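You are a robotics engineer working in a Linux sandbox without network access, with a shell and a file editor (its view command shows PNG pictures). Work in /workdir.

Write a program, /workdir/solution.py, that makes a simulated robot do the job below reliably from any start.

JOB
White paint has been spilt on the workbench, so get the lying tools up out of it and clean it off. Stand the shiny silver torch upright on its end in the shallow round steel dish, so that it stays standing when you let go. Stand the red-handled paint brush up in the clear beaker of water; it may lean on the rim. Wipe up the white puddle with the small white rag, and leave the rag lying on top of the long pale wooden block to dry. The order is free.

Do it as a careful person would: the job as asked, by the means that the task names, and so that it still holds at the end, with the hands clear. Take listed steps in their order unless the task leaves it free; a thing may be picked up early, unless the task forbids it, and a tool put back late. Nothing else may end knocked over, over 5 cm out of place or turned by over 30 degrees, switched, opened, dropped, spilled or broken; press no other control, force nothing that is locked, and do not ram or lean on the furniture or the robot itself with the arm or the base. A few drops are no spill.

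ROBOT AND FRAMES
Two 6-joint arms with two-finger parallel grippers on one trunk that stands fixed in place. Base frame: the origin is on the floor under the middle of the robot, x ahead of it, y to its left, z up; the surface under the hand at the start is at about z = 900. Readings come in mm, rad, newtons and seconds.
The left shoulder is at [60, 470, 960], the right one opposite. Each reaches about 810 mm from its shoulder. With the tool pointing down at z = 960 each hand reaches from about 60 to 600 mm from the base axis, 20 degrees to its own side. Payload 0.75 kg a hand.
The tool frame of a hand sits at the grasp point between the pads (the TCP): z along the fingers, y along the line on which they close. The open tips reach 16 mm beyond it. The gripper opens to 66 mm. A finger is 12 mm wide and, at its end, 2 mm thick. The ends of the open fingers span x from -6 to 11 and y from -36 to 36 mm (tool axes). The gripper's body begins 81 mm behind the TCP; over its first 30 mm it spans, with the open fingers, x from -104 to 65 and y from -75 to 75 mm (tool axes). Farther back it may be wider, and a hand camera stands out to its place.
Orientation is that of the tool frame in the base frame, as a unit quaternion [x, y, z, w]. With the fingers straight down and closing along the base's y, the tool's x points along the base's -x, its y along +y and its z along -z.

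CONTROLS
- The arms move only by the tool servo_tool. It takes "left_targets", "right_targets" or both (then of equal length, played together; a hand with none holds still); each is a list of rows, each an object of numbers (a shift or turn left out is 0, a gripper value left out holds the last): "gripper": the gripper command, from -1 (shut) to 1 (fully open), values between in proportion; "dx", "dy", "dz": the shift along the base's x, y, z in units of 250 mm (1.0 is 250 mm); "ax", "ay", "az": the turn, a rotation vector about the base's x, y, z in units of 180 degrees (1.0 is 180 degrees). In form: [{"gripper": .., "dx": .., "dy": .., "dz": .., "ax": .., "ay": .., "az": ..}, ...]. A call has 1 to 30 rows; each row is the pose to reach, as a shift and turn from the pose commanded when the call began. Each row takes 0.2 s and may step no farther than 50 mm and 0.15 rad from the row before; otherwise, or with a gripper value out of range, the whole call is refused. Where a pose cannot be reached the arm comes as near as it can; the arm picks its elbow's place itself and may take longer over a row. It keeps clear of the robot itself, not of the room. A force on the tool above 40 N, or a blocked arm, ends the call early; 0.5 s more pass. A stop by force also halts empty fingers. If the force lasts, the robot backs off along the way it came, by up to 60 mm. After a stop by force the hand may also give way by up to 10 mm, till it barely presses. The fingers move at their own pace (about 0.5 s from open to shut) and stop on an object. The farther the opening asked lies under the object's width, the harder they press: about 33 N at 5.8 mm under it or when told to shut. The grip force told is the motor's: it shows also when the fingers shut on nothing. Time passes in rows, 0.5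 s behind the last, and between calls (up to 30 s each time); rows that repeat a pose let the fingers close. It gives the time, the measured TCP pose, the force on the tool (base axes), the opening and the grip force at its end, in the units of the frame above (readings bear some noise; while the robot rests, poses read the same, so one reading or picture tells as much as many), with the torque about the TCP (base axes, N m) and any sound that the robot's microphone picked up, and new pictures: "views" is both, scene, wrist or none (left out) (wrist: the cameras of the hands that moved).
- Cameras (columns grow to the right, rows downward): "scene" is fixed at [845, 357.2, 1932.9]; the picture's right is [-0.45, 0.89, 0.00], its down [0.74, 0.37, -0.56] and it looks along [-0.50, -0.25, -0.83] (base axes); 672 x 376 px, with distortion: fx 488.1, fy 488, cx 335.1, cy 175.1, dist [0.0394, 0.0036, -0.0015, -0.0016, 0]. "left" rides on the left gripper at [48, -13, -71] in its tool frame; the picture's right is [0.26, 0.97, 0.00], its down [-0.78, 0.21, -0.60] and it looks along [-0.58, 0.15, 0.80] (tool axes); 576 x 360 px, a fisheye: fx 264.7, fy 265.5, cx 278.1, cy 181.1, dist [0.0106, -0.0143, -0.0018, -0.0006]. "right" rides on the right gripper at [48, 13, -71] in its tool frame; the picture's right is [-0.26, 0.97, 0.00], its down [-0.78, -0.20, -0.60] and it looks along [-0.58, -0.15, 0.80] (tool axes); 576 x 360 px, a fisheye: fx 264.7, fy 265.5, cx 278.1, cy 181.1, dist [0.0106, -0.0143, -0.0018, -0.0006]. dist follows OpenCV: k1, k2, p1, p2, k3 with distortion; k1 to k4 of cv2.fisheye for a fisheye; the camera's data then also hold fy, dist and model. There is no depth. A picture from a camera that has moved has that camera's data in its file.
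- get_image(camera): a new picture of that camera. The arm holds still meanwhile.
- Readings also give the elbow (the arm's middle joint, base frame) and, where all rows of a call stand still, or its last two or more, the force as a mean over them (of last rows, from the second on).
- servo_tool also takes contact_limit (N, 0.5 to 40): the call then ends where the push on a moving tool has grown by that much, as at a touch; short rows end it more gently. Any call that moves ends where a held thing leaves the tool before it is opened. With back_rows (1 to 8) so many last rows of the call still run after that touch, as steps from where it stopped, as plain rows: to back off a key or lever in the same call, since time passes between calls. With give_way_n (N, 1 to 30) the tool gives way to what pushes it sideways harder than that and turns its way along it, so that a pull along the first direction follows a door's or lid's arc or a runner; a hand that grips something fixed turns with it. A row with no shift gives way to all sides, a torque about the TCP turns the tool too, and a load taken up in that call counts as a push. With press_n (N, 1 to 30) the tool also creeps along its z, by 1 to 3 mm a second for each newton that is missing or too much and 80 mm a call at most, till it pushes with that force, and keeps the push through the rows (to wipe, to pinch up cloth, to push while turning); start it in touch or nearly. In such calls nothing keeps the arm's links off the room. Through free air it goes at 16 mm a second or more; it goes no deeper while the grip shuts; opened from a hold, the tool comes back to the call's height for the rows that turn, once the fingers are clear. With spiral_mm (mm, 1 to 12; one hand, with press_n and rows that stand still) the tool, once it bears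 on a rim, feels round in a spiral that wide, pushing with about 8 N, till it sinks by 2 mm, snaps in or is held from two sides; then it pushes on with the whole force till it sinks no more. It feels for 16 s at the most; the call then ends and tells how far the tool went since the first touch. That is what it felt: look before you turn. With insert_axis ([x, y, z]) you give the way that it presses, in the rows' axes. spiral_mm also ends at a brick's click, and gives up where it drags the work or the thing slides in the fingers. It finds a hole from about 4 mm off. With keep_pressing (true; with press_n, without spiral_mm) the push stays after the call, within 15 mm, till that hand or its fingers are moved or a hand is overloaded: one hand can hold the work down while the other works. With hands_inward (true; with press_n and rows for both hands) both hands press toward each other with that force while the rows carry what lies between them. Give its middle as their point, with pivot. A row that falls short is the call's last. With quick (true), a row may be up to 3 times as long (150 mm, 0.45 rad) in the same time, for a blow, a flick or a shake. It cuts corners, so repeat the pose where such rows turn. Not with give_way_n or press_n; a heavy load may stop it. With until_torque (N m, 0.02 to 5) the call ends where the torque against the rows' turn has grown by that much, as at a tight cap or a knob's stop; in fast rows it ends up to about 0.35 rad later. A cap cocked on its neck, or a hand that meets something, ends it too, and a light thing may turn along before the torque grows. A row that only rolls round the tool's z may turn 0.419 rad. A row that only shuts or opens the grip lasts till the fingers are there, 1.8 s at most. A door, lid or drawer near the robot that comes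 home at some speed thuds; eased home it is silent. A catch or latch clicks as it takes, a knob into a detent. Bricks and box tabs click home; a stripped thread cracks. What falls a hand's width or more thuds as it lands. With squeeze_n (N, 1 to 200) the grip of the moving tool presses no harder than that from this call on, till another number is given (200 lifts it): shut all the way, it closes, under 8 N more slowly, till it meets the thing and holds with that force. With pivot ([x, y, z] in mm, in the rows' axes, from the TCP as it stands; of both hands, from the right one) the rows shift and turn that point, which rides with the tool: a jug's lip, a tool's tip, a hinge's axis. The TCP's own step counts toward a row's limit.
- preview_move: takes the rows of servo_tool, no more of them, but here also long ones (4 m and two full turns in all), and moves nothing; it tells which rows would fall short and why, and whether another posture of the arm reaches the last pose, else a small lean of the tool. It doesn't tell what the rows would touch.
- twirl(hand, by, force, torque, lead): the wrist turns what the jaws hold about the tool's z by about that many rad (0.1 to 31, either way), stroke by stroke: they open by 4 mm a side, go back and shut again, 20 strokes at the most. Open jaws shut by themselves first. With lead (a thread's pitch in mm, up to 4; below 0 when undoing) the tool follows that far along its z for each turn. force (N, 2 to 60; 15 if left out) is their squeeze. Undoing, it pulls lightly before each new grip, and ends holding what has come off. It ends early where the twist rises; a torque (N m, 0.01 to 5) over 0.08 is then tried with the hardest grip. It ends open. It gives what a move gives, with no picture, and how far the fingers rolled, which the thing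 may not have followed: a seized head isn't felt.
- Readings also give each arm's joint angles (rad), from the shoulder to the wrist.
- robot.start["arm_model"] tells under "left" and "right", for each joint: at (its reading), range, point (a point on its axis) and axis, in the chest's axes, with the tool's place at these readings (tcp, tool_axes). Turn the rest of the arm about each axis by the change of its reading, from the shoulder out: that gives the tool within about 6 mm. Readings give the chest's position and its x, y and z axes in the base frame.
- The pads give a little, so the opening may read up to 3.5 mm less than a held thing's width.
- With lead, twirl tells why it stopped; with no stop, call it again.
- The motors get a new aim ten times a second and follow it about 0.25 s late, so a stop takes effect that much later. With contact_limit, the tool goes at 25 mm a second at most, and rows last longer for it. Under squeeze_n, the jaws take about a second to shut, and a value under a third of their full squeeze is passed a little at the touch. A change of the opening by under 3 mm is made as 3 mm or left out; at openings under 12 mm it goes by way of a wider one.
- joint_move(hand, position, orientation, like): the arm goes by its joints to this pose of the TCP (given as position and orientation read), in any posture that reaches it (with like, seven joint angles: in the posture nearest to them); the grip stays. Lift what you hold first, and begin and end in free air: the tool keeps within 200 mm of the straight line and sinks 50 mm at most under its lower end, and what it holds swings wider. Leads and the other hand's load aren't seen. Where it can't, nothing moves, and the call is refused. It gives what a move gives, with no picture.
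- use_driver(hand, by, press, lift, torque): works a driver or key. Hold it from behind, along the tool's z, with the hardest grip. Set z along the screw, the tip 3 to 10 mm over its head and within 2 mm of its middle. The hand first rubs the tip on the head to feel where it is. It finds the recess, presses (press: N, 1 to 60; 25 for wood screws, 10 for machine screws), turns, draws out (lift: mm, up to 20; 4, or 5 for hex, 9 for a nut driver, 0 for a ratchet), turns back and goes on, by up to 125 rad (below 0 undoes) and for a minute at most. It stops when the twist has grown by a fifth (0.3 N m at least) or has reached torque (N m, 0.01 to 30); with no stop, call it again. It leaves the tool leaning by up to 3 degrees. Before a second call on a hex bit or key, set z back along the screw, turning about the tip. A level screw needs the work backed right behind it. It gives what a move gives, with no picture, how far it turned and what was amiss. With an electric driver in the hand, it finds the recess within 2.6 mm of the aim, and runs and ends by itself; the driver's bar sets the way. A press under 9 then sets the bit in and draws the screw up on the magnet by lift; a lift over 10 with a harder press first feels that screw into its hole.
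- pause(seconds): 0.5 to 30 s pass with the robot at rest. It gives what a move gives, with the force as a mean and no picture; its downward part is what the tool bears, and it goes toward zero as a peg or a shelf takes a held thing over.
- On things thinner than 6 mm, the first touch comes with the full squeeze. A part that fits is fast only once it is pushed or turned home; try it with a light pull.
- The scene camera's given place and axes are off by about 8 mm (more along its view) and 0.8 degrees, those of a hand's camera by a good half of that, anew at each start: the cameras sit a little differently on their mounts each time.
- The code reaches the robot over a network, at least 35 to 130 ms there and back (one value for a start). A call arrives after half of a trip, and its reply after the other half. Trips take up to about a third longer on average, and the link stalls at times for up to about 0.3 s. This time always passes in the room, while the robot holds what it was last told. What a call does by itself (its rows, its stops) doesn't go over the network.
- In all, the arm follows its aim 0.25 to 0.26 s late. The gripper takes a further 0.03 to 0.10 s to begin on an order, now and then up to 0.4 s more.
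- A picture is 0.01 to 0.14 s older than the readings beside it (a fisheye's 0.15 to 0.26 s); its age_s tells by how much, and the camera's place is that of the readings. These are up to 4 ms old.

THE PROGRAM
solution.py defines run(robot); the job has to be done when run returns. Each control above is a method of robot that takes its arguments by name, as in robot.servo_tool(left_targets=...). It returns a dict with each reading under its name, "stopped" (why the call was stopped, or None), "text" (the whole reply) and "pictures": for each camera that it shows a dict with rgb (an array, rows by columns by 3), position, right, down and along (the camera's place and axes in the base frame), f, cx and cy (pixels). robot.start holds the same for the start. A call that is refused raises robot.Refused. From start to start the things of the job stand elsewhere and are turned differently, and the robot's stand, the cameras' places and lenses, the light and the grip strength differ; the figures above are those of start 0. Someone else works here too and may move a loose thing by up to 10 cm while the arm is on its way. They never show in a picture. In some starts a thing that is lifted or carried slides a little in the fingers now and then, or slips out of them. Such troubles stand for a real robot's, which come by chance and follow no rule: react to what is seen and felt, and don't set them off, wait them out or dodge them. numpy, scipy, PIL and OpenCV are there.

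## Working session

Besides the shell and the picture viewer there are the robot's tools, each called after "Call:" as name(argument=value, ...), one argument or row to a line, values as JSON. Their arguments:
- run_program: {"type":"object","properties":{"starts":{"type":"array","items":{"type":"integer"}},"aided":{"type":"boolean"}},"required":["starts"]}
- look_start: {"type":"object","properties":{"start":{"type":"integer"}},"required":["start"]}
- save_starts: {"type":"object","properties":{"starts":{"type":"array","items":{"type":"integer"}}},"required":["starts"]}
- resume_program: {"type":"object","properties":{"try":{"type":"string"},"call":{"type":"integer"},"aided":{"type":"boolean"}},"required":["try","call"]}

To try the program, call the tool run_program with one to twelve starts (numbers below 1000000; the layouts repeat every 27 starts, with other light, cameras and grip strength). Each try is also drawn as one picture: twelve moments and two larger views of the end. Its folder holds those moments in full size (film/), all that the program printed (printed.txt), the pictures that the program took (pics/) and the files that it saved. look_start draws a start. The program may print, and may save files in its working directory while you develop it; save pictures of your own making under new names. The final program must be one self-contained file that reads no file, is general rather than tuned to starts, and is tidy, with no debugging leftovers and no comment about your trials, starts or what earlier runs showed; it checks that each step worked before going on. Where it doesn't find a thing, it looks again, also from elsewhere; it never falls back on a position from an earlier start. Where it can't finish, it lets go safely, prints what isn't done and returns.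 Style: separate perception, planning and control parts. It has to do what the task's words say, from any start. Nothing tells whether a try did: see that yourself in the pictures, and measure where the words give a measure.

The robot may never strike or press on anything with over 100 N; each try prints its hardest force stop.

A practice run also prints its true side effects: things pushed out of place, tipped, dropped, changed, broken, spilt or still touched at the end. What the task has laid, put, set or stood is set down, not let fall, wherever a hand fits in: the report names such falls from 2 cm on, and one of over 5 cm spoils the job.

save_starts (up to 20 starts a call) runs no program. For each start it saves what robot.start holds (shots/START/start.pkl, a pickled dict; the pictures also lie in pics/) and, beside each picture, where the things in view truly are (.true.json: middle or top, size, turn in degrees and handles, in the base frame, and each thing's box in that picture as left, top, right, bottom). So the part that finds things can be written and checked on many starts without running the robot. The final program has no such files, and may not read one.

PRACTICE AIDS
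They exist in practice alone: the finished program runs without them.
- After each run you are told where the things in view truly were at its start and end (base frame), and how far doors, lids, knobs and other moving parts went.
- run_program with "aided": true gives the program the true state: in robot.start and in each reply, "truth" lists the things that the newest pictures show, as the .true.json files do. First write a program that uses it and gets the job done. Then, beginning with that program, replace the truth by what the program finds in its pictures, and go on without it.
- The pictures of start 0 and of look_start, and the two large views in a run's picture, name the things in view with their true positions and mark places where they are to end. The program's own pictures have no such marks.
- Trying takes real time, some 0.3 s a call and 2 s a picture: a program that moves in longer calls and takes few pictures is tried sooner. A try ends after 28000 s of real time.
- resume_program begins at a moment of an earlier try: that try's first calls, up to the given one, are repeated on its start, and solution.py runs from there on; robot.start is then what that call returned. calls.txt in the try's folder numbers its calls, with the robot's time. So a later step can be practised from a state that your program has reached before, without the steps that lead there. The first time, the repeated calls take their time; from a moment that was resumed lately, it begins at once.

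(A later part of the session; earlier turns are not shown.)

```bash
cd /workdir; cat dev/src/40_control.py
```

```text
# ======================================================================================
# Control
# ======================================================================================

class Setback(Exception):
    """A step did not go as planned; the job looks again and decides anew."""


class Link:
    """The robot's controls, with the newest readings kept."""

    def __init__(self, robot):
        self.robot, self.readings = robot, dict(robot.start)

    def call(self, control, **arguments):
        try:
            reply = getattr(self.robot, control)(**arguments)
        except self.robot.Refused as refusal:
            raise Setback(f"the robot refused a call: {refusal}") from refusal
        self.readings.update(reply)
        return reply

    def rest(self, seconds=0.5):
        self.call("pause", seconds=seconds)

    def picture(self, camera):
        return self.call("get_image", camera=camera)["pictures"][camera]


def spaced(side, way, step, turn):
    """Joint angles along a way, so close that the tool goes `step` or turns `turn` between them."""
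    poses = [arm_shape(side, q)[2] for q in way]
    marks = np.cumsum([0] + [max(a.distance_to(b) / step, a.angle_to(b) / turn, np.abs(change).max() / 0.15, 1e-6)
                             for a, b, change in zip(poses, poses[1:], np.diff(way, axis=0))])
    places = np.linspace(0, marks[-1], math.ceil(marks[-1]) + 1)
    return np.column_stack([np.interp(places, marks, joint) for joint in np.transpose(way)])


EMPTY_GAP = 3.0
GRIPPED_WIDTHS = {"torch": (22, 33), "brush": (15, 55), "rag": (EMPTY_GAP, 20)}


class Hand:
    """One arm with its gripper. Its methods take true poses.

    A joint does not move until its command leads it by some play, so the commands lead by as much.
    """

    ROWS_PER_CALL = 24

    def __init__(self, link, side):
        self.link, self.side, self.arm = link, side, Calibration(side)
        self.lead = np.zeros(6)
        # The held thing's name, and its pose in the tool frame: now, and as it was gripped.
        self.held = self.hold = self.first_hold = None

    def _reading(self, name):
        return np.array(self.link.readings[f"{self.side}_{name}"], float)

    @property
    def q(self):
        return np.delete(self._reading("joint angles"), 2) * JOINT_SIGNS[self.side]

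    @property
    def read(self):
        return Pose(self._reading("position"), Rotation.from_quat(self._reading("orientation")).as_matrix())

    @property
    def pose(self):
        return self.arm.tool(self.q)

    @property
    def gap(self):
        return float(self._reading("finger_gap"))

    @property
    def laden(self):
        return bool(self.held) and self.gap > EMPTY_GAP

    @property
    def load(self):
        """Balls that enclose the held thing, in the tool frame."""
        return moved_balls(self.hold, THING_BALLS[self.held]) if self.held else np.zeros((0, 4))

    def balls(self):
        return np.vstack([self.arm.balls(self.q), moved_balls(self.pose, self.load)])

    def grips(self, name):
        """Tells whether the shut fingers stand as far apart as this thing is wide."""
        least, most = GRIPPED_WIDTHS[name]
        return least < self.gap < most

    def _servo(self, rows, **options):
        """Plays rows, and tells whether they were stopped."""
        gripped = self.held and self.grips(self.held)
        stopped = self.link.call("servo_tool", **{f"{self.side}_targets": rows}, **options)["stopped"] or ""
        if stopped:
            self.lead = np.zeros(6)
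        if gripped and ("left the tool" in stopped or not self.grips(self.held)):
            self.link.rest(1.0)
            raise Setback(f"the {self.held} slipped in the fingers")
        return bool(stopped)

    def _play_at(self, q):
        reach = length((arm_shape(self.side, q)[1] - SHOULDERS[self.side])[:2])
        return np.array([0.002, 0.004 + 3.5e-5 * reach, 0.009, 0.005, 0.006, 0.003])

    def _send(self, way, **options):
        """Sends a way in joint angles as one call; its first entry stands for the present command."""
        first_lead, commands = self.lead, [arm_shape(self.side, way[0])[2]]
        for before, q in zip(way, way[1:]):
            play = self._play_at(q)
            self.lead = np.clip(self.lead + 10 * (q - before), -play, play)
            last, command = commands[-1], arm_shape(self.side, q + self.lead - first_lead)[2]
            parts = math.ceil(max(last.distance_to(command) / 47, last.angle_to(command) / 0.14, 1))
            commands += [last.toward(command, (part + 1) / parts) for part in range(parts)]
        units = np.repeat((250, math.pi), 3)
        return self._servo([dict(zip(("dx", "dy", "dz", "ax", "ay", "az"), (commands[0].offset_to(c) / units).tolist()))
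                            for c in commands[1:31]], **options)

    def _follow(self, way, step, turn):
        """Follows a way in joint angles. Joint friction alone can cause a stop, so only a second one counts."""
        last_stop = None
        while len(way):
            way = spaced(self.side, np.vstack([self.q, way]), step, turn)
            rows = math.ceil((len(way) - 1) / math.ceil((len(way) - 1) / self.ROWS_PER_CALL))
            if not self._send(way[:rows + 1]):
                way = way[rows + 1:]
            elif last_stop is not None and np.abs(self.q - last_stop).max() < 0.06:
                raise Setback(f"the {self.side} arm is blocked")
            else:
                last_stop = self.q
                nearest = np.argmin(length(way[:rows + 1] - self.q))
                way = way[min(nearest + 1, len(way) - 1):]

    def _line(self, *poses):
        """The joint angles along straight lines through the poses, without the first."""
        way = [self.arm.joints(a.toward(b, share)) for a, b in zip(poses, poses[1:])
               for share in np.linspace(0, 1, math.ceil(a.distance_to(b) / 10 + a.angle_to(b) / 0.1) + 2)[1:]]
        if any(q is None for q in way) or np.abs(np.diff([self.q] + way, axis=0)).max() > 0.8:
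            raise Setback(f"the {self.side} arm cannot follow the line")
        return np.array(way)

    def travel(self, way, gently=False):
        self._follow(way[1:], *((22, 0.08) if gently else (34, 0.11)))

    def slide(self, *goals, step=12.0):
        """Goes on straight lines through the goals, `step` mm in each row of 0.2 s."""
        self._follow(self._line(self.pose, *goals), step, 0.06)

    def settle(self, goal, within=2.5):
        """Goes to the goal and works off what the soft joints leave over."""
        for _ in range(3):
            if self.pose.distance_to(goal) < within and self.pose.angle_to(goal) < 0.02:
                break
            self.slide(goal)

    def rub(self, *poses, step=4.0):
        """Moves the command along lines through the poses, taking no notice of where the hand is held back.

        The first pose stands for the present command. Tells whether a force stopped the move.
        """
        way = spaced(self.side, np.vstack([self.arm.joints(poses[0]), self._line(*poses)]), step, 0.04)
        return any(self._send(way[start:start + self.ROWS_PER_CALL + 1])
                   for start in range(0, len(way) - 1, self.ROWS_PER_CALL))

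    def touch_down(self, goal, depths=range(3, 22, 3), keep=0.0):
        """Goes down to one depth under the goal after the other, till something holds the hand back.

        It then eases off till the command lies no more than `keep` under the hand. Tells whether it touched.
        """
        self.settle(goal.shifted((15 - depths[0]) * UP), within=2)
        command = self.pose
        for depth in depths:
            before, command = command, goal.shifted(-depth * UP)
            if self.rub(before, command, step=3):
                return True
            held_back = self.pose.p[2] - command.p[2]
            if held_back > keep + 1.5:
                self.rub(command, command.shifted((held_back - keep) * UP))
            if held_back > 2.5:
                return True
        return False

    def grip(self, gap=0.0, squeeze=200):
        """Moves the fingers toward an opening, with no more than so many newtons, and waits for them."""
        for _ in range(3):
            if not self._servo([{"gripper": 2 * gap / FULL_GAP - 1}] * 2, squeeze_n=squeeze):
                break

    def note_hold(self, name, hold):
        self.held, self.hold, self.first_hold = name, hold, hold

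    def release(self, gap=FULL_GAP):
        self.note_hold(None, None)
        self.grip(gap)
```

```bash
cd /workdir; cat dev/src/27_eyes.py
```

```text
# ======================================================================================
# Perception: what is where
# ======================================================================================

WORK_AREA = Grid((250, -570), (730, 610), 10.0)
# The turn after which a thing looks the same again; 0 for a round one.
PERIODS = {"torch": FULL_TURN, "brush": FULL_TURN, "block": math.pi, "rag": math.pi,
           "dish": 0, "beaker": 0, "puddle": 0}
# How well a shape has to match to count as found. The margin comes on top for a thing not seen before.
LEAST_MATCH = {"torch": 0.45, "brush": 0.5, "block": 0.48, "rag": 0.45, "dish": 0.33, "beaker": 0.28, "puddle": 0.55}
FIRST_SIGHT_MARGIN = 0.08
LEAST_HELD_MATCH = {"torch": 0.19, "brush": 0.36}
LEAST_STANDING_MATCH = {"torch": 0.17, "brush": 0.42}
LEAST_TOPPLED_MATCH = 0.42
# How far from its axis the fingers can hold a thing.
MOST_OFF_AXIS = {"torch": 11.0, "brush": 20.0}
# How far around its last place a thing is sought that someone may have moved.
FARTHEST_MOVE = 130.0


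def level_moves(step, turn):
    return np.array([(step, 0, 0, 0, 0, 0), (0, step, 0, 0, 0, 0), (0, 0, 0, 0, 0, turn)], float)


def find_resting(name, shape, views, area, resting, avoid=()):
    """The pose and the match of a thing that rests in a given posture within an area."""
    places = area.at_height(resting.p[2])
    tint = sum(Clues.of(view).at(shape.patches[0][0], view.project(places), 2.0) for view in views)
    for point in avoid:
        tint[length((places - point)[..., :2]) < 75] = -1
    places = places[tint >= min(0.4 * bool(PERIODS[name]), tint.max())]
    turns = range(max(1, round(PERIODS[name] / 0.15)))
    tries = np.array([(x / area.step, y / area.step, turn) for x, y, _ in places for turn in turns])
    moves = level_moves(area.step, 0.15 * bool(PERIODS[name]))
    return shape.fit(views, resting, moves, tries)


def find_toppled(views, dish):
    """The pose and the match of the torch near its dish, be it flat on the bench or propped on the rim."""
    shape, area = SHAPES["toppled torch"], Grid.around(dish.p, 120, 10.0)
    finds = [find_resting("torch", shape, views, area, resting) for resting in [RESTING["torch"], *TORCH_PROPPED]]
    pose, _ = max(finds, key=lambda found: found[1])
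    moves = np.vstack([level_moves(4, 0.05), (*4 * UP, 0, 0, 0), (0, 0, 0, *0.05 * pose.R[:, 1])])
    return shape.fit(views, pose, moves, lattice(1, 1, 1, 2, 2), coarse=3.0)


def find_held(name, view, tool, hold):
    """The pose in the tool frame, and the match, of a thing that may have slid or swung in the fingers."""
    x, y, z = tool.R.T
    thing = tool @ hold
    # Seen from so close behind, the torch shows little of a slide along its length.
    shape, slide = (SHAPES["held torch"], 2) if name == "torch" else (SHAPES[name], 4)
    shifts = [(*shift, 0, 0, 0) for shift in (slide * thing.R[:, 0], 3 * z, 2 * y)]
    turns = [(*np.cross(turn, thing.p - tool.p), *turn) for turn in (0.05 * y, 0.02 * z, 0.02 * x)]
    pose, match = shape.fit([view.unmasked()], thing, np.array(shifts + turns), lattice(6, 3, 1, 10, 0, 0),
                            coarse=2.0, reluctance=0.007)
    return tool.inverse() @ pose, match


def find_standing(name, views, vessel):
    """The pose and the match of the torch standing in the dish, or of the brush leaning in the beaker."""
    if name == "torch":
        upright = Pose(on_bench(vessel.p, DISH_FLOOR + TORCH_LENGTH / 2), FOOT_DOWN)
        return SHAPES["standing torch"].fit(views, upright, level_moves(4, 0)[:2], lattice(11, 11), coarse=3.0)
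    upright = Pose(on_bench(vessel.p, BRUSH_LENGTH / 2 - 4), FOOT_DOWN)
    moves = np.diag((8, 8, 4, 0.14, 0.14, 0.4)) + np.array(
        [(0,) * 6] * 3 + [(0, -8, 0, 0, 0, 0), (8, 0, 0, 0, 0, 0), (0,) * 6])
    return SHAPES["brush"].fit(views, upright, moves, lattice(1, 1, 0, 4, 4, 4))


class Paint:
    """Where thick paint lies around a point. A thin film can glare in one view, so all views must agree."""

    REACH, STEP = 70.0, 1.5

    def __init__(self, views, centre):
        self.points = Grid.around(centre, self.REACH, self.STEP).at_height(BENCH)
        near = length(self.points - on_bench(centre)) < self.REACH
        seen, bare = np.zeros((2, *near.shape), bool)
        for view in views:
            shade, free = view.sample([view.colour.min(axis=2), view.free], self.points)
            free = near & (free > 0.99)
            white = max(np.max(blurred(shade * free, 1.5)), 2.2)
            seen |= free
            bare |= free & (shade < 1 + 0.55 * (white - 1))
        self.thick = grown(grown(seen & ~bare, -1), 1)
        self.in_sight = seen[near].mean() > 0.75
        self.area = self.thick.sum() * self.STEP ** 2

    def heart(self, avoid):
        """The point with the most paint around it, if possible away from the given ones."""
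        amount = blurred(self.thick.astype(np.float32), 7) * self.thick
        for point in avoid:
            amount[length(self.points - point) < 18] *= 0.3
        return self.points.reshape(-1, 3)[np.argmax(amount)]


class Eyes:
    """Takes pictures and keeps what is known of the bench: its map, and where the things are."""

    def __init__(self, link, hands):
        self.link, self.hands = link, hands
        self.map = self.scene_camera = self.first_views = None
        self.shapes = dict(SHAPES)
        self.learned_at, self.things, self.first_seen = {}, {}, {}
        self.handled, self.placed = set(), set()

    def look(self, *cameras):
        """New views with their cameras' true poses. One from a hand also improves that arm's calibration."""
        self.link.rest()
        return [self._view(camera) for camera in cameras]

    def _view(self, camera):
        view, own = View(self.link.picture(camera)), self.hands.get(camera)
        if own is not None:
            view.mount_on(own.side, own.q, own.read)
            view.hide_fingers(own.read, own.gap)
            view.carry_to(own.arm.carrier(own.q))
        elif self.scene_camera is not None:
            view.carry_to(self.scene_camera)
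        for hand in self.hands.values():
            view.hide_balls(moved_balls(hand.pose, hand.load) if hand is own else hand.balls() + (0, 0, 0, 8))
        view.balance()
        if own is not None and self.map is not None and self.map.register(view):
            self._learn(view)
        return view

    def _learn(self, view):
        if np.abs(view.q - self.learned_at.get(view.side, math.inf)).max() > 0.02:
            self.hands[view.side].arm.learn(view.q, view.carrier)
            self.learned_at[view.side] = view.q

    def take_stock(self, scene, hand_views):
        """Finds all things anew in views of the whole bench, and notes which ones are in their places.

        Returns False if the views do not fit together.
        """
        views = [scene] + hand_views
        if self.map is None:
            bench_map = BenchMap(views)
            if not bench_map.sound:
                return False
            self.map, self.scene_camera, self.first_views = bench_map, scene.carrier, views
            for view in hand_views:
                self._learn(view)
        for name, goal in GOALS.items():
            if not (name in self.placed and self.check_placed(name, views)):
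                if not (self.confirm(goal, views) or self.search(goal, views)):
                    self.things.pop(goal, None)
                if not any(find(name, views) for find in (self.check_placed, self._search_toppled, self.search)):
                    self.things.pop(name, None)
        if "puddle" not in self.things:
            self.search("puddle", views, avoid=[pose.p for pose in self.things.values()])
        for view in self.first_views:
            view.clues = None
        return True

    def _search_toppled(self, name, views):
        """Tells whether the thing is the torch, and has toppled onto the rim of its dish."""
        if name != "torch" or name not in self.handled or "dish" not in self.things:
            return False
        pose, match = find_toppled(views, self.things["dish"])
        toppled = match >= LEAST_TOPPLED_MATCH and pose.p[2] > RESTING[name].p[2] + 10
        self.shapes[name] = SHAPES["toppled torch" if toppled else name]
        if toppled:
            self.things[name] = pose
        return toppled

    def search(self, name, views, area=WORK_AREA, resting=None, avoid=()):
        """Seeks a resting thing, passing over look-alikes that were there all along. Tells whether it was found."""
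        shape, look_alikes = self.shapes[name], list(avoid)
        for _ in range(4):
            pose, match = find_resting(name, shape, views, area, resting or RESTING[name], look_alikes)
            if match < LEAST_MATCH[name] + FIRST_SIGHT_MARGIN * (name not in self.first_seen):
                break
            if (pose.distance_to(self.first_seen.setdefault(name, pose)) < 50
                    or match > shape.match(self.first_views, pose.p[None], pose.R[None], 2.0)[0] + 0.15):
                self.things[name] = pose
                return True
            look_alikes.append(pose.p)
        return False

    def confirm(self, name, views):
        """Tells whether a resting thing is still about where it was, and refines its pose."""
        known = self.things.get(name)
        if known is None:
            return False
        resting = Pose(known.p * UP, rot_z(-known.yaw) @ known.R)
        pose, match = find_resting(name, self.shapes[name], views, Grid.around(known.p, 10, 10.0), resting)
        if PERIODS[name] == math.pi and pose.angle_to(known) > math.pi / 2:
            pose = pose @ Pose((0, 0, 0), rot_z(math.pi))
        # A rag that has been pinched keeps no exact shape.
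        most_shift, most_turn = (30, 0.45) if name == "rag" else (14, 0.25)
        if match < LEAST_MATCH[name] or pose.distance_to(known) > most_shift or pose.angle_to(known) > most_turn:
            return False
        self.things[name] = pose
        return True

    def confirm_close(self, name, view):
        """Like `confirm`, from so close that an end may be out of sight: the place along its length is kept."""
        known = self.things[name]
        moves = np.array([(*3 * known.R[:, 1], 0, 0, 0), (0, 0, 0, 0, 0, 0.04)])
        pose, match = self.shapes[name].fit([view], known, moves, lattice(3, 3), coarse=3.0)
        if match < 0.8 * LEAST_MATCH[name]:
            return False
        self.things[name] = pose
        return True

    def follow(self, name, views):
        """Brings up to date the pose of a resting thing that someone may have moved. Tells whether it was found."""
        area = Grid.around(self.things[name].p, FARTHEST_MOVE, 10.0)
        return self.confirm(name, views) or self.search(name, views, area)

    def has_room(self, name, pose):
        """Tells whether the torch or the brush could be laid at a pose.

        The bench has to be bare there, and all the way from where the thing first lay, so that no edge lies between.
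        """
        first, reach = self.first_seen[name], np.abs(THING_BALLS[name][:, 0]).max() + 25
        needed = np.vstack([pose.apply(spots(np.linspace(-reach, reach, 25), range(-36, 37, 9))),
                            np.linspace(first.p, pose.p, 40)])
        own_place = (np.abs(first.inverse().apply(needed)[:, :2]) < (reach + 10, 40)).all(axis=1)
        return (own_place | self.map.bare(needed)).all()

    def check_hold(self, hand, view):
        """Measures how the torch or the brush now sits in the fingers. Tells whether it was seen there."""
        hold, match = find_held(hand.held, view, hand.pose, hand.first_hold)
        seen = match >= LEAST_HELD_MATCH[hand.held] and length(hold.inverse().p[1:]) < MOST_OFF_AXIS[hand.held]
        if seen:
            hand.hold = hold
        return seen

    def check_placed(self, name, views):
        """Tells whether the torch stands in the dish, the brush in the beaker, or the rag lies on the block."""
        self.placed.discard(name)
        goal = self.things.get(GOALS[name])
        if goal is None or name not in self.handled:
            return False
        if name == "rag":
            if (self.search(name, views, Grid.around(goal.p, 50, 10.0), RAG_ON_BLOCK)
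                    and (np.abs(goal.inverse().apply(self.things[name].p)[:2]) < (45, 18)).all()):
                self.placed.add(name)
        else:
            pose, match = find_standing(name, views, goal)
            if match >= LEAST_STANDING_MATCH[name]:
                self.things[name] = pose
                self.placed.add(name)
        return name in self.placed

    def note_gripped(self, name):
        self.handled.add(name)
        self.shapes[name] = SHAPES["used rag" if name == "rag" else name]
```

```bash
cd /workdir; cat dev/src/20_views.py; ls runs/048_start71/pics | head -100; cat dev/pics.py
```

```text
# ======================================================================================
# Perception: pictures, and where their cameras truly were
# ======================================================================================

class Grid:
    """A raster over the bench, with rows along x and columns along y."""

    def __init__(self, low, high, step):
        self.low, self.step = np.array(low[:2], float), step
        axes = [np.arange(a, b, step) for a, b in zip(low[:2], high[:2])]
        self.xy = np.stack(np.meshgrid(*axes, indexing="ij"), axis=-1)

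    @classmethod
    def around(cls, point, reach, step):
        return cls(point[:2] - reach, point[:2] + reach + step / 2, step)

    def at_height(self, z):
        return np.dstack([self.xy, np.full(self.xy.shape[:2], z)])

    def place(self, index):
        return self.low + np.asarray(index) * self.step


def blurred(image, sigma):
    return cv2.GaussianBlur(image, (0, 0), sigma)


def grown(mask, pixels):
    """The mask grown by so many pixels; shrunk if the number is negative."""
    disc = cv2.getStructuringElement(cv2.MORPH_ELLIPSE, (2 * abs(pixels) + 1,) * 2)
    return (cv2.dilate if pixels > 0 else cv2.erode)(mask.astype(np.uint8), disc) > 0


class View:
    """A picture with its camera. `free` marks the pixels that the robot does not cover."""

    def __init__(self, picture):
        self.rgb = self.colour = np.asarray(picture["rgb"], np.float32)
        u, _, v = np.linalg.svd(np.array([picture["right"], picture["down"], picture["along"]], float).T)
        self.pose = Pose(picture["position"], u @ v)
        self.focal = np.array([picture["f"], picture.get("fy", picture["f"])])
        self.centre = np.array([picture["cx"], picture["cy"]])
        self.dist = np.array(picture["dist"], float)
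        self.fisheye = picture.get("model") == "fisheye"
        rows, columns = np.indices(self.rgb.shape[:2])
        self.lit = np.hypot(columns - self.centre[0], rows - self.centre[1]) < 1.07 * self.focal[0]
        self.free = self.lit.copy()
        self.carrier, self.mount = self.pose, Pose((0, 0, 0))
        self.side = self.q = self.clues = None

    def mount_on(self, side, q, read):
        """Notes that the camera rides on a hand with these joint angles and this read pose."""
        self.side, self.q, self.carrier, self.mount = side, q, read, read.inverse() @ self.pose

    def carry_to(self, carrier):
        self.carrier, self.pose = carrier, carrier @ self.mount

    def directions(self, points):
        """The points in the camera's own axes."""
        return (np.asarray(points, float) - self.pose.p) @ self.pose.R

    def project(self, points):
        x, y, z = np.moveaxis(self.directions(points), -1, 0)
        k = self.dist
        if self.fisheye:
            radius = np.hypot(x, y) + 1e-9
            angle = np.minimum(np.arctan2(radius, z), 1.5)
            a2 = angle * angle
            scale = angle * (1 + a2 * (k[0] + a2 * (k[1] + a2 * (k[2] + a2 * k[3])))) / radius
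            u, v = x * scale, y * scale
        else:
            x, y = np.clip(x / np.maximum(z, 1), -2, 2), np.clip(y / np.maximum(z, 1), -2, 2)
            r2 = x * x + y * y
            scale = 1 + r2 * (k[0] + r2 * (k[1] + r2 * k[4]))
            u = x * scale + 2 * k[2] * x * y + k[3] * (r2 + 2 * x * x)
            v = y * scale + 2 * k[3] * x * y + k[2] * (r2 + 2 * y * y)
        return np.stack([u, v], axis=-1) * self.focal + self.centre

    def sample(self, images, points):
        """The values of each image at a 2-D array of points; zero outside the picture."""
        pixels = self.project(points).astype(np.float32)
        return [cv2.remap(np.asarray(image, np.float32), pixels, None, cv2.INTER_LINEAR) for image in images]

    def pixel_size(self, points):
        """How much of a level surface one pixel spans at these points."""
        offset = np.asarray(points) - self.pose.p
        distance = length(offset)
        return distance / self.focal[0] * np.sqrt(distance / np.maximum(np.abs(offset[..., 2]), 1))

    def hide(self, corners):
        """Marks what the convex body with these corners covers."""
        corners = corners[self.directions(corners)[:, 2] > 5]
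        if len(corners) > 2:
            covered = np.zeros(self.free.shape, np.uint8)
            cv2.fillConvexPoly(covered, cv2.convexHull(self.project(corners).round().astype(np.int32)), 1)
            self.free &= covered == 0

    def hide_balls(self, balls):
        shell = np.array([v for v in itertools.product((-1, 0, 1), repeat=3) if any(v)], float)
        for ball in balls:
            self.hide(ball[:3] + ball[3] * shell / length(shell)[:, None])

    def hide_fingers(self, read, gap):
        for side, sections in itertools.product((-1, 1), FINGER_SECTIONS):
            self.hide(read.apply([(x, side * (gap / 2 + y), z) for z, xs, ys in sections for x in xs for y in ys]))

    def unmasked(self):
        """The same view with nothing hidden, for what lies between the fingers."""
        view = copy.copy(self)
        view.free, view.clues = self.lit, None
        return view

    def balance(self):
        """Scales the colours so that the bare bench is (1, 1, 1)."""
        bench = Grid((360, -560), (680, 560), 4).at_height(BENCH)
        colour, free = self.sample([blurred(self.rgb, 1.0), self.free], bench)
        colour = colour[free > 0.99] if (free > 0.99).sum() > 100 else self.rgb[self.free]
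        gray = colour.mean(axis=1)
        self.colour = self.rgb / np.median(colour[gray <= 1.8 * np.percentile(gray, 25)], axis=0).clip(5)


def robust_fit(residuals, start, spread, scales):
    """Fits parameters to 2-D residuals that hold outliers; a prior of width `spread` draws them to zero."""
    x = np.array(start, float)
    for scale in np.repeat(scales, 3):
        r = residuals(x)
        slope = np.stack([(residuals(x + step) - r) * 1e3 for step in np.diag(spread * 1e-3)], axis=-1)
        weight = 1 / (1 + (r * r).sum(axis=1) / scale ** 2)
        normal = np.einsum("n,nai,naj->ij", weight, slope, slope) + np.eye(len(x))
        x -= spread * np.linalg.solve(normal, np.einsum("n,nai,na->i", weight, slope, r) + x / spread)
    return x


def bench_hits(camera, directions):
    """Where rays, given in the camera's own axes, meet the bench top."""
    rays = directions @ camera.R.T
    return (camera.p + rays * (BENCH - camera.p[2]) / rays[:, 2:])[:, :2]


def on_bench(xy, height=0.0):
    xy = np.asarray(xy)[..., :2]
    return np.concatenate([xy, np.full((*xy.shape[:-1], 1), BENCH + height)], axis=-1)


class BenchMap:
    """The mottling of the bench top from above. Matching it tells where a camera truly is.

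    It is built from several views at once, which are corrected against each other on the way.
    It is `sound` if each of them could be tied to the first.
    """

    GRID = Grid((240, -640), (880, 620), 2.0)
    PATCH = 11
    # Each pass: how far a patch is sought, and the misfits beyond which a match counts less and less.
    PASSES = ((90, (40, 15, 6)), (40, (15, 6, 2)), (12, (3, 1)), (6, (1, 0.7)))

    def __init__(self, views):
        given = [view.carrier for view in views]
        spread = np.concatenate([np.repeat((6.0, 0.06) if view.fisheye else (8.0, 0.014), 3) for view in views])
        heights = np.array([view.pose.p[2] - BENCH for view in views])
        offsets = np.zeros(len(spread))
        for search, scales in self.PASSES:
            textures = [self._texture(view) for view in views]
            ties = []
            for i, j in itertools.combinations(range(len(views)), 2):
                here, there = self._match(textures[i], textures[j], search)
                ties.append((i, j, views[i].directions(on_bench(here)), views[j].directions(on_bench(there))))

            def residuals(x):
                cameras = [carrier.offset_by(offset) @ view.mount
                           for view, carrier, offset in zip(views, given, x.reshape(-1, 6))]
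                # Without this factor, lowering all cameras would pass for a better fit.
                scale = np.sqrt(heights / np.abs([camera.p[2] - BENCH for camera in cameras]))
                return np.vstack([(bench_hits(cameras[i], a) - bench_hits(cameras[j], b)) * scale[i] * scale[j]
                                  for i, j, a, b in ties])

            offsets = robust_fit(residuals, offsets, spread, scales)
            for view, carrier, offset in zip(views, given, offsets.reshape(-1, 6)):
                view.carry_to(carrier.offset_by(offset))
        self.sound = all(len(here) > 20 for i, _, here, _ in ties if i == 0)
        self.total = self.weight = np.zeros(self.GRID.xy.shape[:2], np.float32)
        for view in views:
            self.add(view)

    def add(self, view):
        texture, seen = self._texture(view)
        weight = (seen / np.maximum(view.pixel_size(self.GRID.at_height(BENCH)), 1.0) ** 2).astype(np.float32)
        self.total, self.weight = self.total + weight * texture, self.weight + weight

    def bare(self, points):
        """Tells for each point whether the bench was seen bare there."""
        cells = np.round((points[:, :2] - self.GRID.low) / self.GRID.step).astype(int)
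        return ((cells >= 0) & (cells < self.weight.shape)).all(axis=1) & (
            self.weight[tuple(np.clip(cells, 0, np.array(self.weight.shape) - 1).T)] > 0)

    def register(self, view):
        """Corrects the view's camera. Returns False, and leaves it as it was, if too little matches."""
        known = (self.total / np.maximum(self.weight, 1e-6), self.weight > 0)
        expected, offset = view.carrier, np.zeros(6)
        for search, scales in ((20, (6, 3, 1.5)), self.PASSES[-1]):
            seen, mapped = self._match(self._texture(view), known, search)
            directions = view.directions(on_bench(seen))

            def residuals(x):
                return bench_hits(expected.offset_by(x) @ view.mount, directions) - mapped

            offset = robust_fit(residuals, offset, np.repeat((4.0, 0.025), 3), scales)
            view.carry_to(expected.offset_by(offset))
        fits = (length(residuals(offset)) < 1.5).sum() >= 45
        if not fits:
            view.carry_to(expected)
        return fits

    def _texture(self, view):
        """The fine light and dark of the bare bench, and where the view shows it."""
        points = self.GRID.at_height(BENCH)
        colour = blurred(view.colour, 0.7)
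        gray = colour.mean(axis=2)
        bare = view.free & (gray > 0.35) & (gray < 1.8) & (np.ptp(colour, axis=2) < 0.3 * gray + 0.05)
        shade, seen = view.sample([np.log(gray + 0.08), grown(bare, -2)], points)
        seen = (seen > 0.99) & (length(points - view.pose.p) < 2.4 * (view.pose.p[2] - BENCH))
        mask = seen.astype(np.float32)
        fine, coarse = (blurred(shade * mask, mm / self.GRID.step) / (blurred(mask, mm / self.GRID.step) + 1e-3)
                        for mm in (1.5, 7))
        return np.clip(fine - coarse, -0.08, 0.08) * mask, seen

    def _match(self, first, second, search):
        """Places in the first texture and the places in the second that look the same."""
        (a, a_seen), (b, b_seen) = first, second
        half, reach = self.PATCH, self.PATCH + int(search / self.GRID.step)
        a_share, b_share = (cv2.blur(m.astype(np.float32), (2 * half + 1,) * 2) for m in (a_seen, b_seen))
        usable = np.argwhere((a_share > 0.75) & (b_share > 0.5))
        inside = ((usable >= half) & (usable < np.array(a.shape) - half)).all(axis=1)
        stride = int(np.clip(math.sqrt(len(usable) / 150), 4, 14))
        pairs = []
        for i, j in usable[inside & (usable % stride == 0).all(axis=1)]:
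            top, left = max(i - reach, 0), max(j - reach, 0)
            score = cv2.matchTemplate(b[top:i + reach + 1, left:j + reach + 1],
                                      a[i - half:i + half + 1, j - half:j + half + 1], cv2.TM_CCOEFF_NORMED)
            _, best, _, (x, y) = cv2.minMaxLoc(score)
            if best > 0.5 and 0 < x < score.shape[1] - 1 and 0 < y < score.shape[0] - 1:
                pairs.append((i, j, top + half + y + peak_offset(*score[y - 1:y + 2, x]),
                              left + half + x + peak_offset(*score[y, x - 1:x + 2])))
        pairs = np.reshape(pairs, (-1, 4))
        agree = cv2.findHomography(pairs[:, :2], pairs[:, 2:], cv2.RANSAC, 2.0)[1] if len(pairs) > 8 else None
        pairs = pairs[:0] if agree is None else pairs[agree[:, 0] > 0]
        return self.GRID.place(pairs[:, :2]), self.GRID.place(pairs[:, 2:])


def peak_offset(before, peak, after):
    return 0.5 * (before - after) / min(before - 2 * peak + after, -1e-6)
000_left.json
000_left.png
000_right.json
000_right.png
000_scene.json
000_scene.png
007_scene.json
007_scene.png
010_left.json
010_left.png
014_left.json
014_left.png
018_right.json
018_right.png
022_right.json
022_right.png
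028_left.json
028_left.png
032_left.json
032_left.png
033_scene.json
033_scene.png
036_left.json
036_left.png
040_left.json
040_left.png
056_scene.json
056_scene.png
059_left.json
059_left.png
063_left.json
063_left.png
068_right.json
068_right.png
071_right.json
071_right.png
078_left.json
078_left.png
083_left.json
083_left.png
091_left.json
091_left.png
100_left.json
100_left.png
101_right.json
101_right.png
102_scene.json
102_scene.png
121_scene.json
121_scene.png
124_left.json
124_left.png
127_left.json
127_left.png
132_right.json
132_right.png
135_right.json
135_right.png
141_scene.json
141_scene.png
144_left.json
144_left.png
147_left.json
147_left.png
151_right.json
151_right.png
155_right.json
155_right.png
161_scene.json
161_scene.png
164_left.json
164_left.png
167_left.json
167_left.png
171_right.json
171_right.png
175_right.json
175_right.png
181_right.json
181_right.png
184_right.json
184_right.png
201_scene.json
201_scene.png
204_left.json
204_left.png
207_left.json
207_left.png
211_right.json
211_right.png
214_right.json
214_right.png
221_right.json
221_right.png
224_right.json
224_right.png
236_right.json
236_right.png
244_right.json
244_right.png
exec(open('/workdir/dev/lib.py').read())
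# pics.py cols scale RUN:i,j,k RUN:...   (notes call numbers; nearest get_image at or after)
cols=int(sys.argv[1]); k=float(sys.argv[2]); ims=[]
for a in sys.argv[3:]:
    run,idx=a.split(':'); S=shots('/workdir/runs/'+run)
    for i in idx.split(','):
        s=[s for s in S if s.i>=int(i)][0]; im=cv2.resize(bgr(s.pic['rgb']),None,fx=k,fy=k,interpolation=cv2.INTER_AREA if k<1 else cv2.INTER_CUBIC)
        cv2.putText(im,'%s %d %s t%d'%(run,s.i,s.cam,s.t),(4,14),0,.45,(0,255,255)); ims.append(im)
save(ims,cols)
```

```bash
cd /workdir; python dev/pics.py 3 0.85 048_start71:3,77,84,85,86,99,236,250,269
```

```text
(no output)
```

View /workdir/view/m0.png

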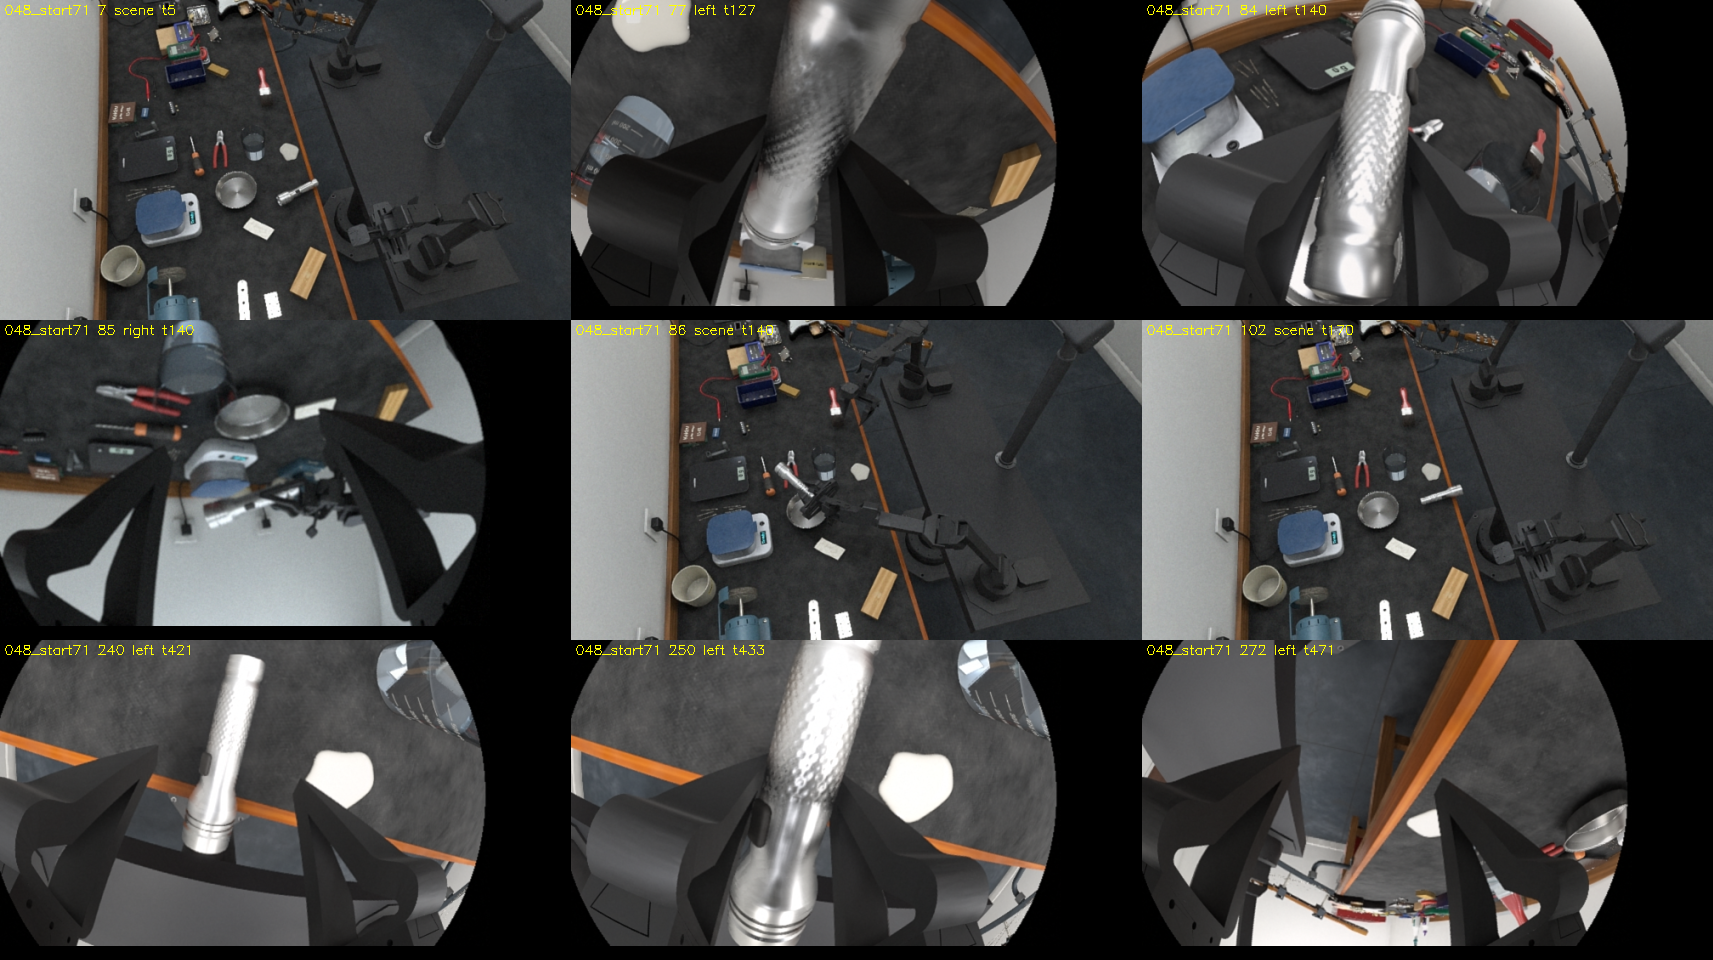

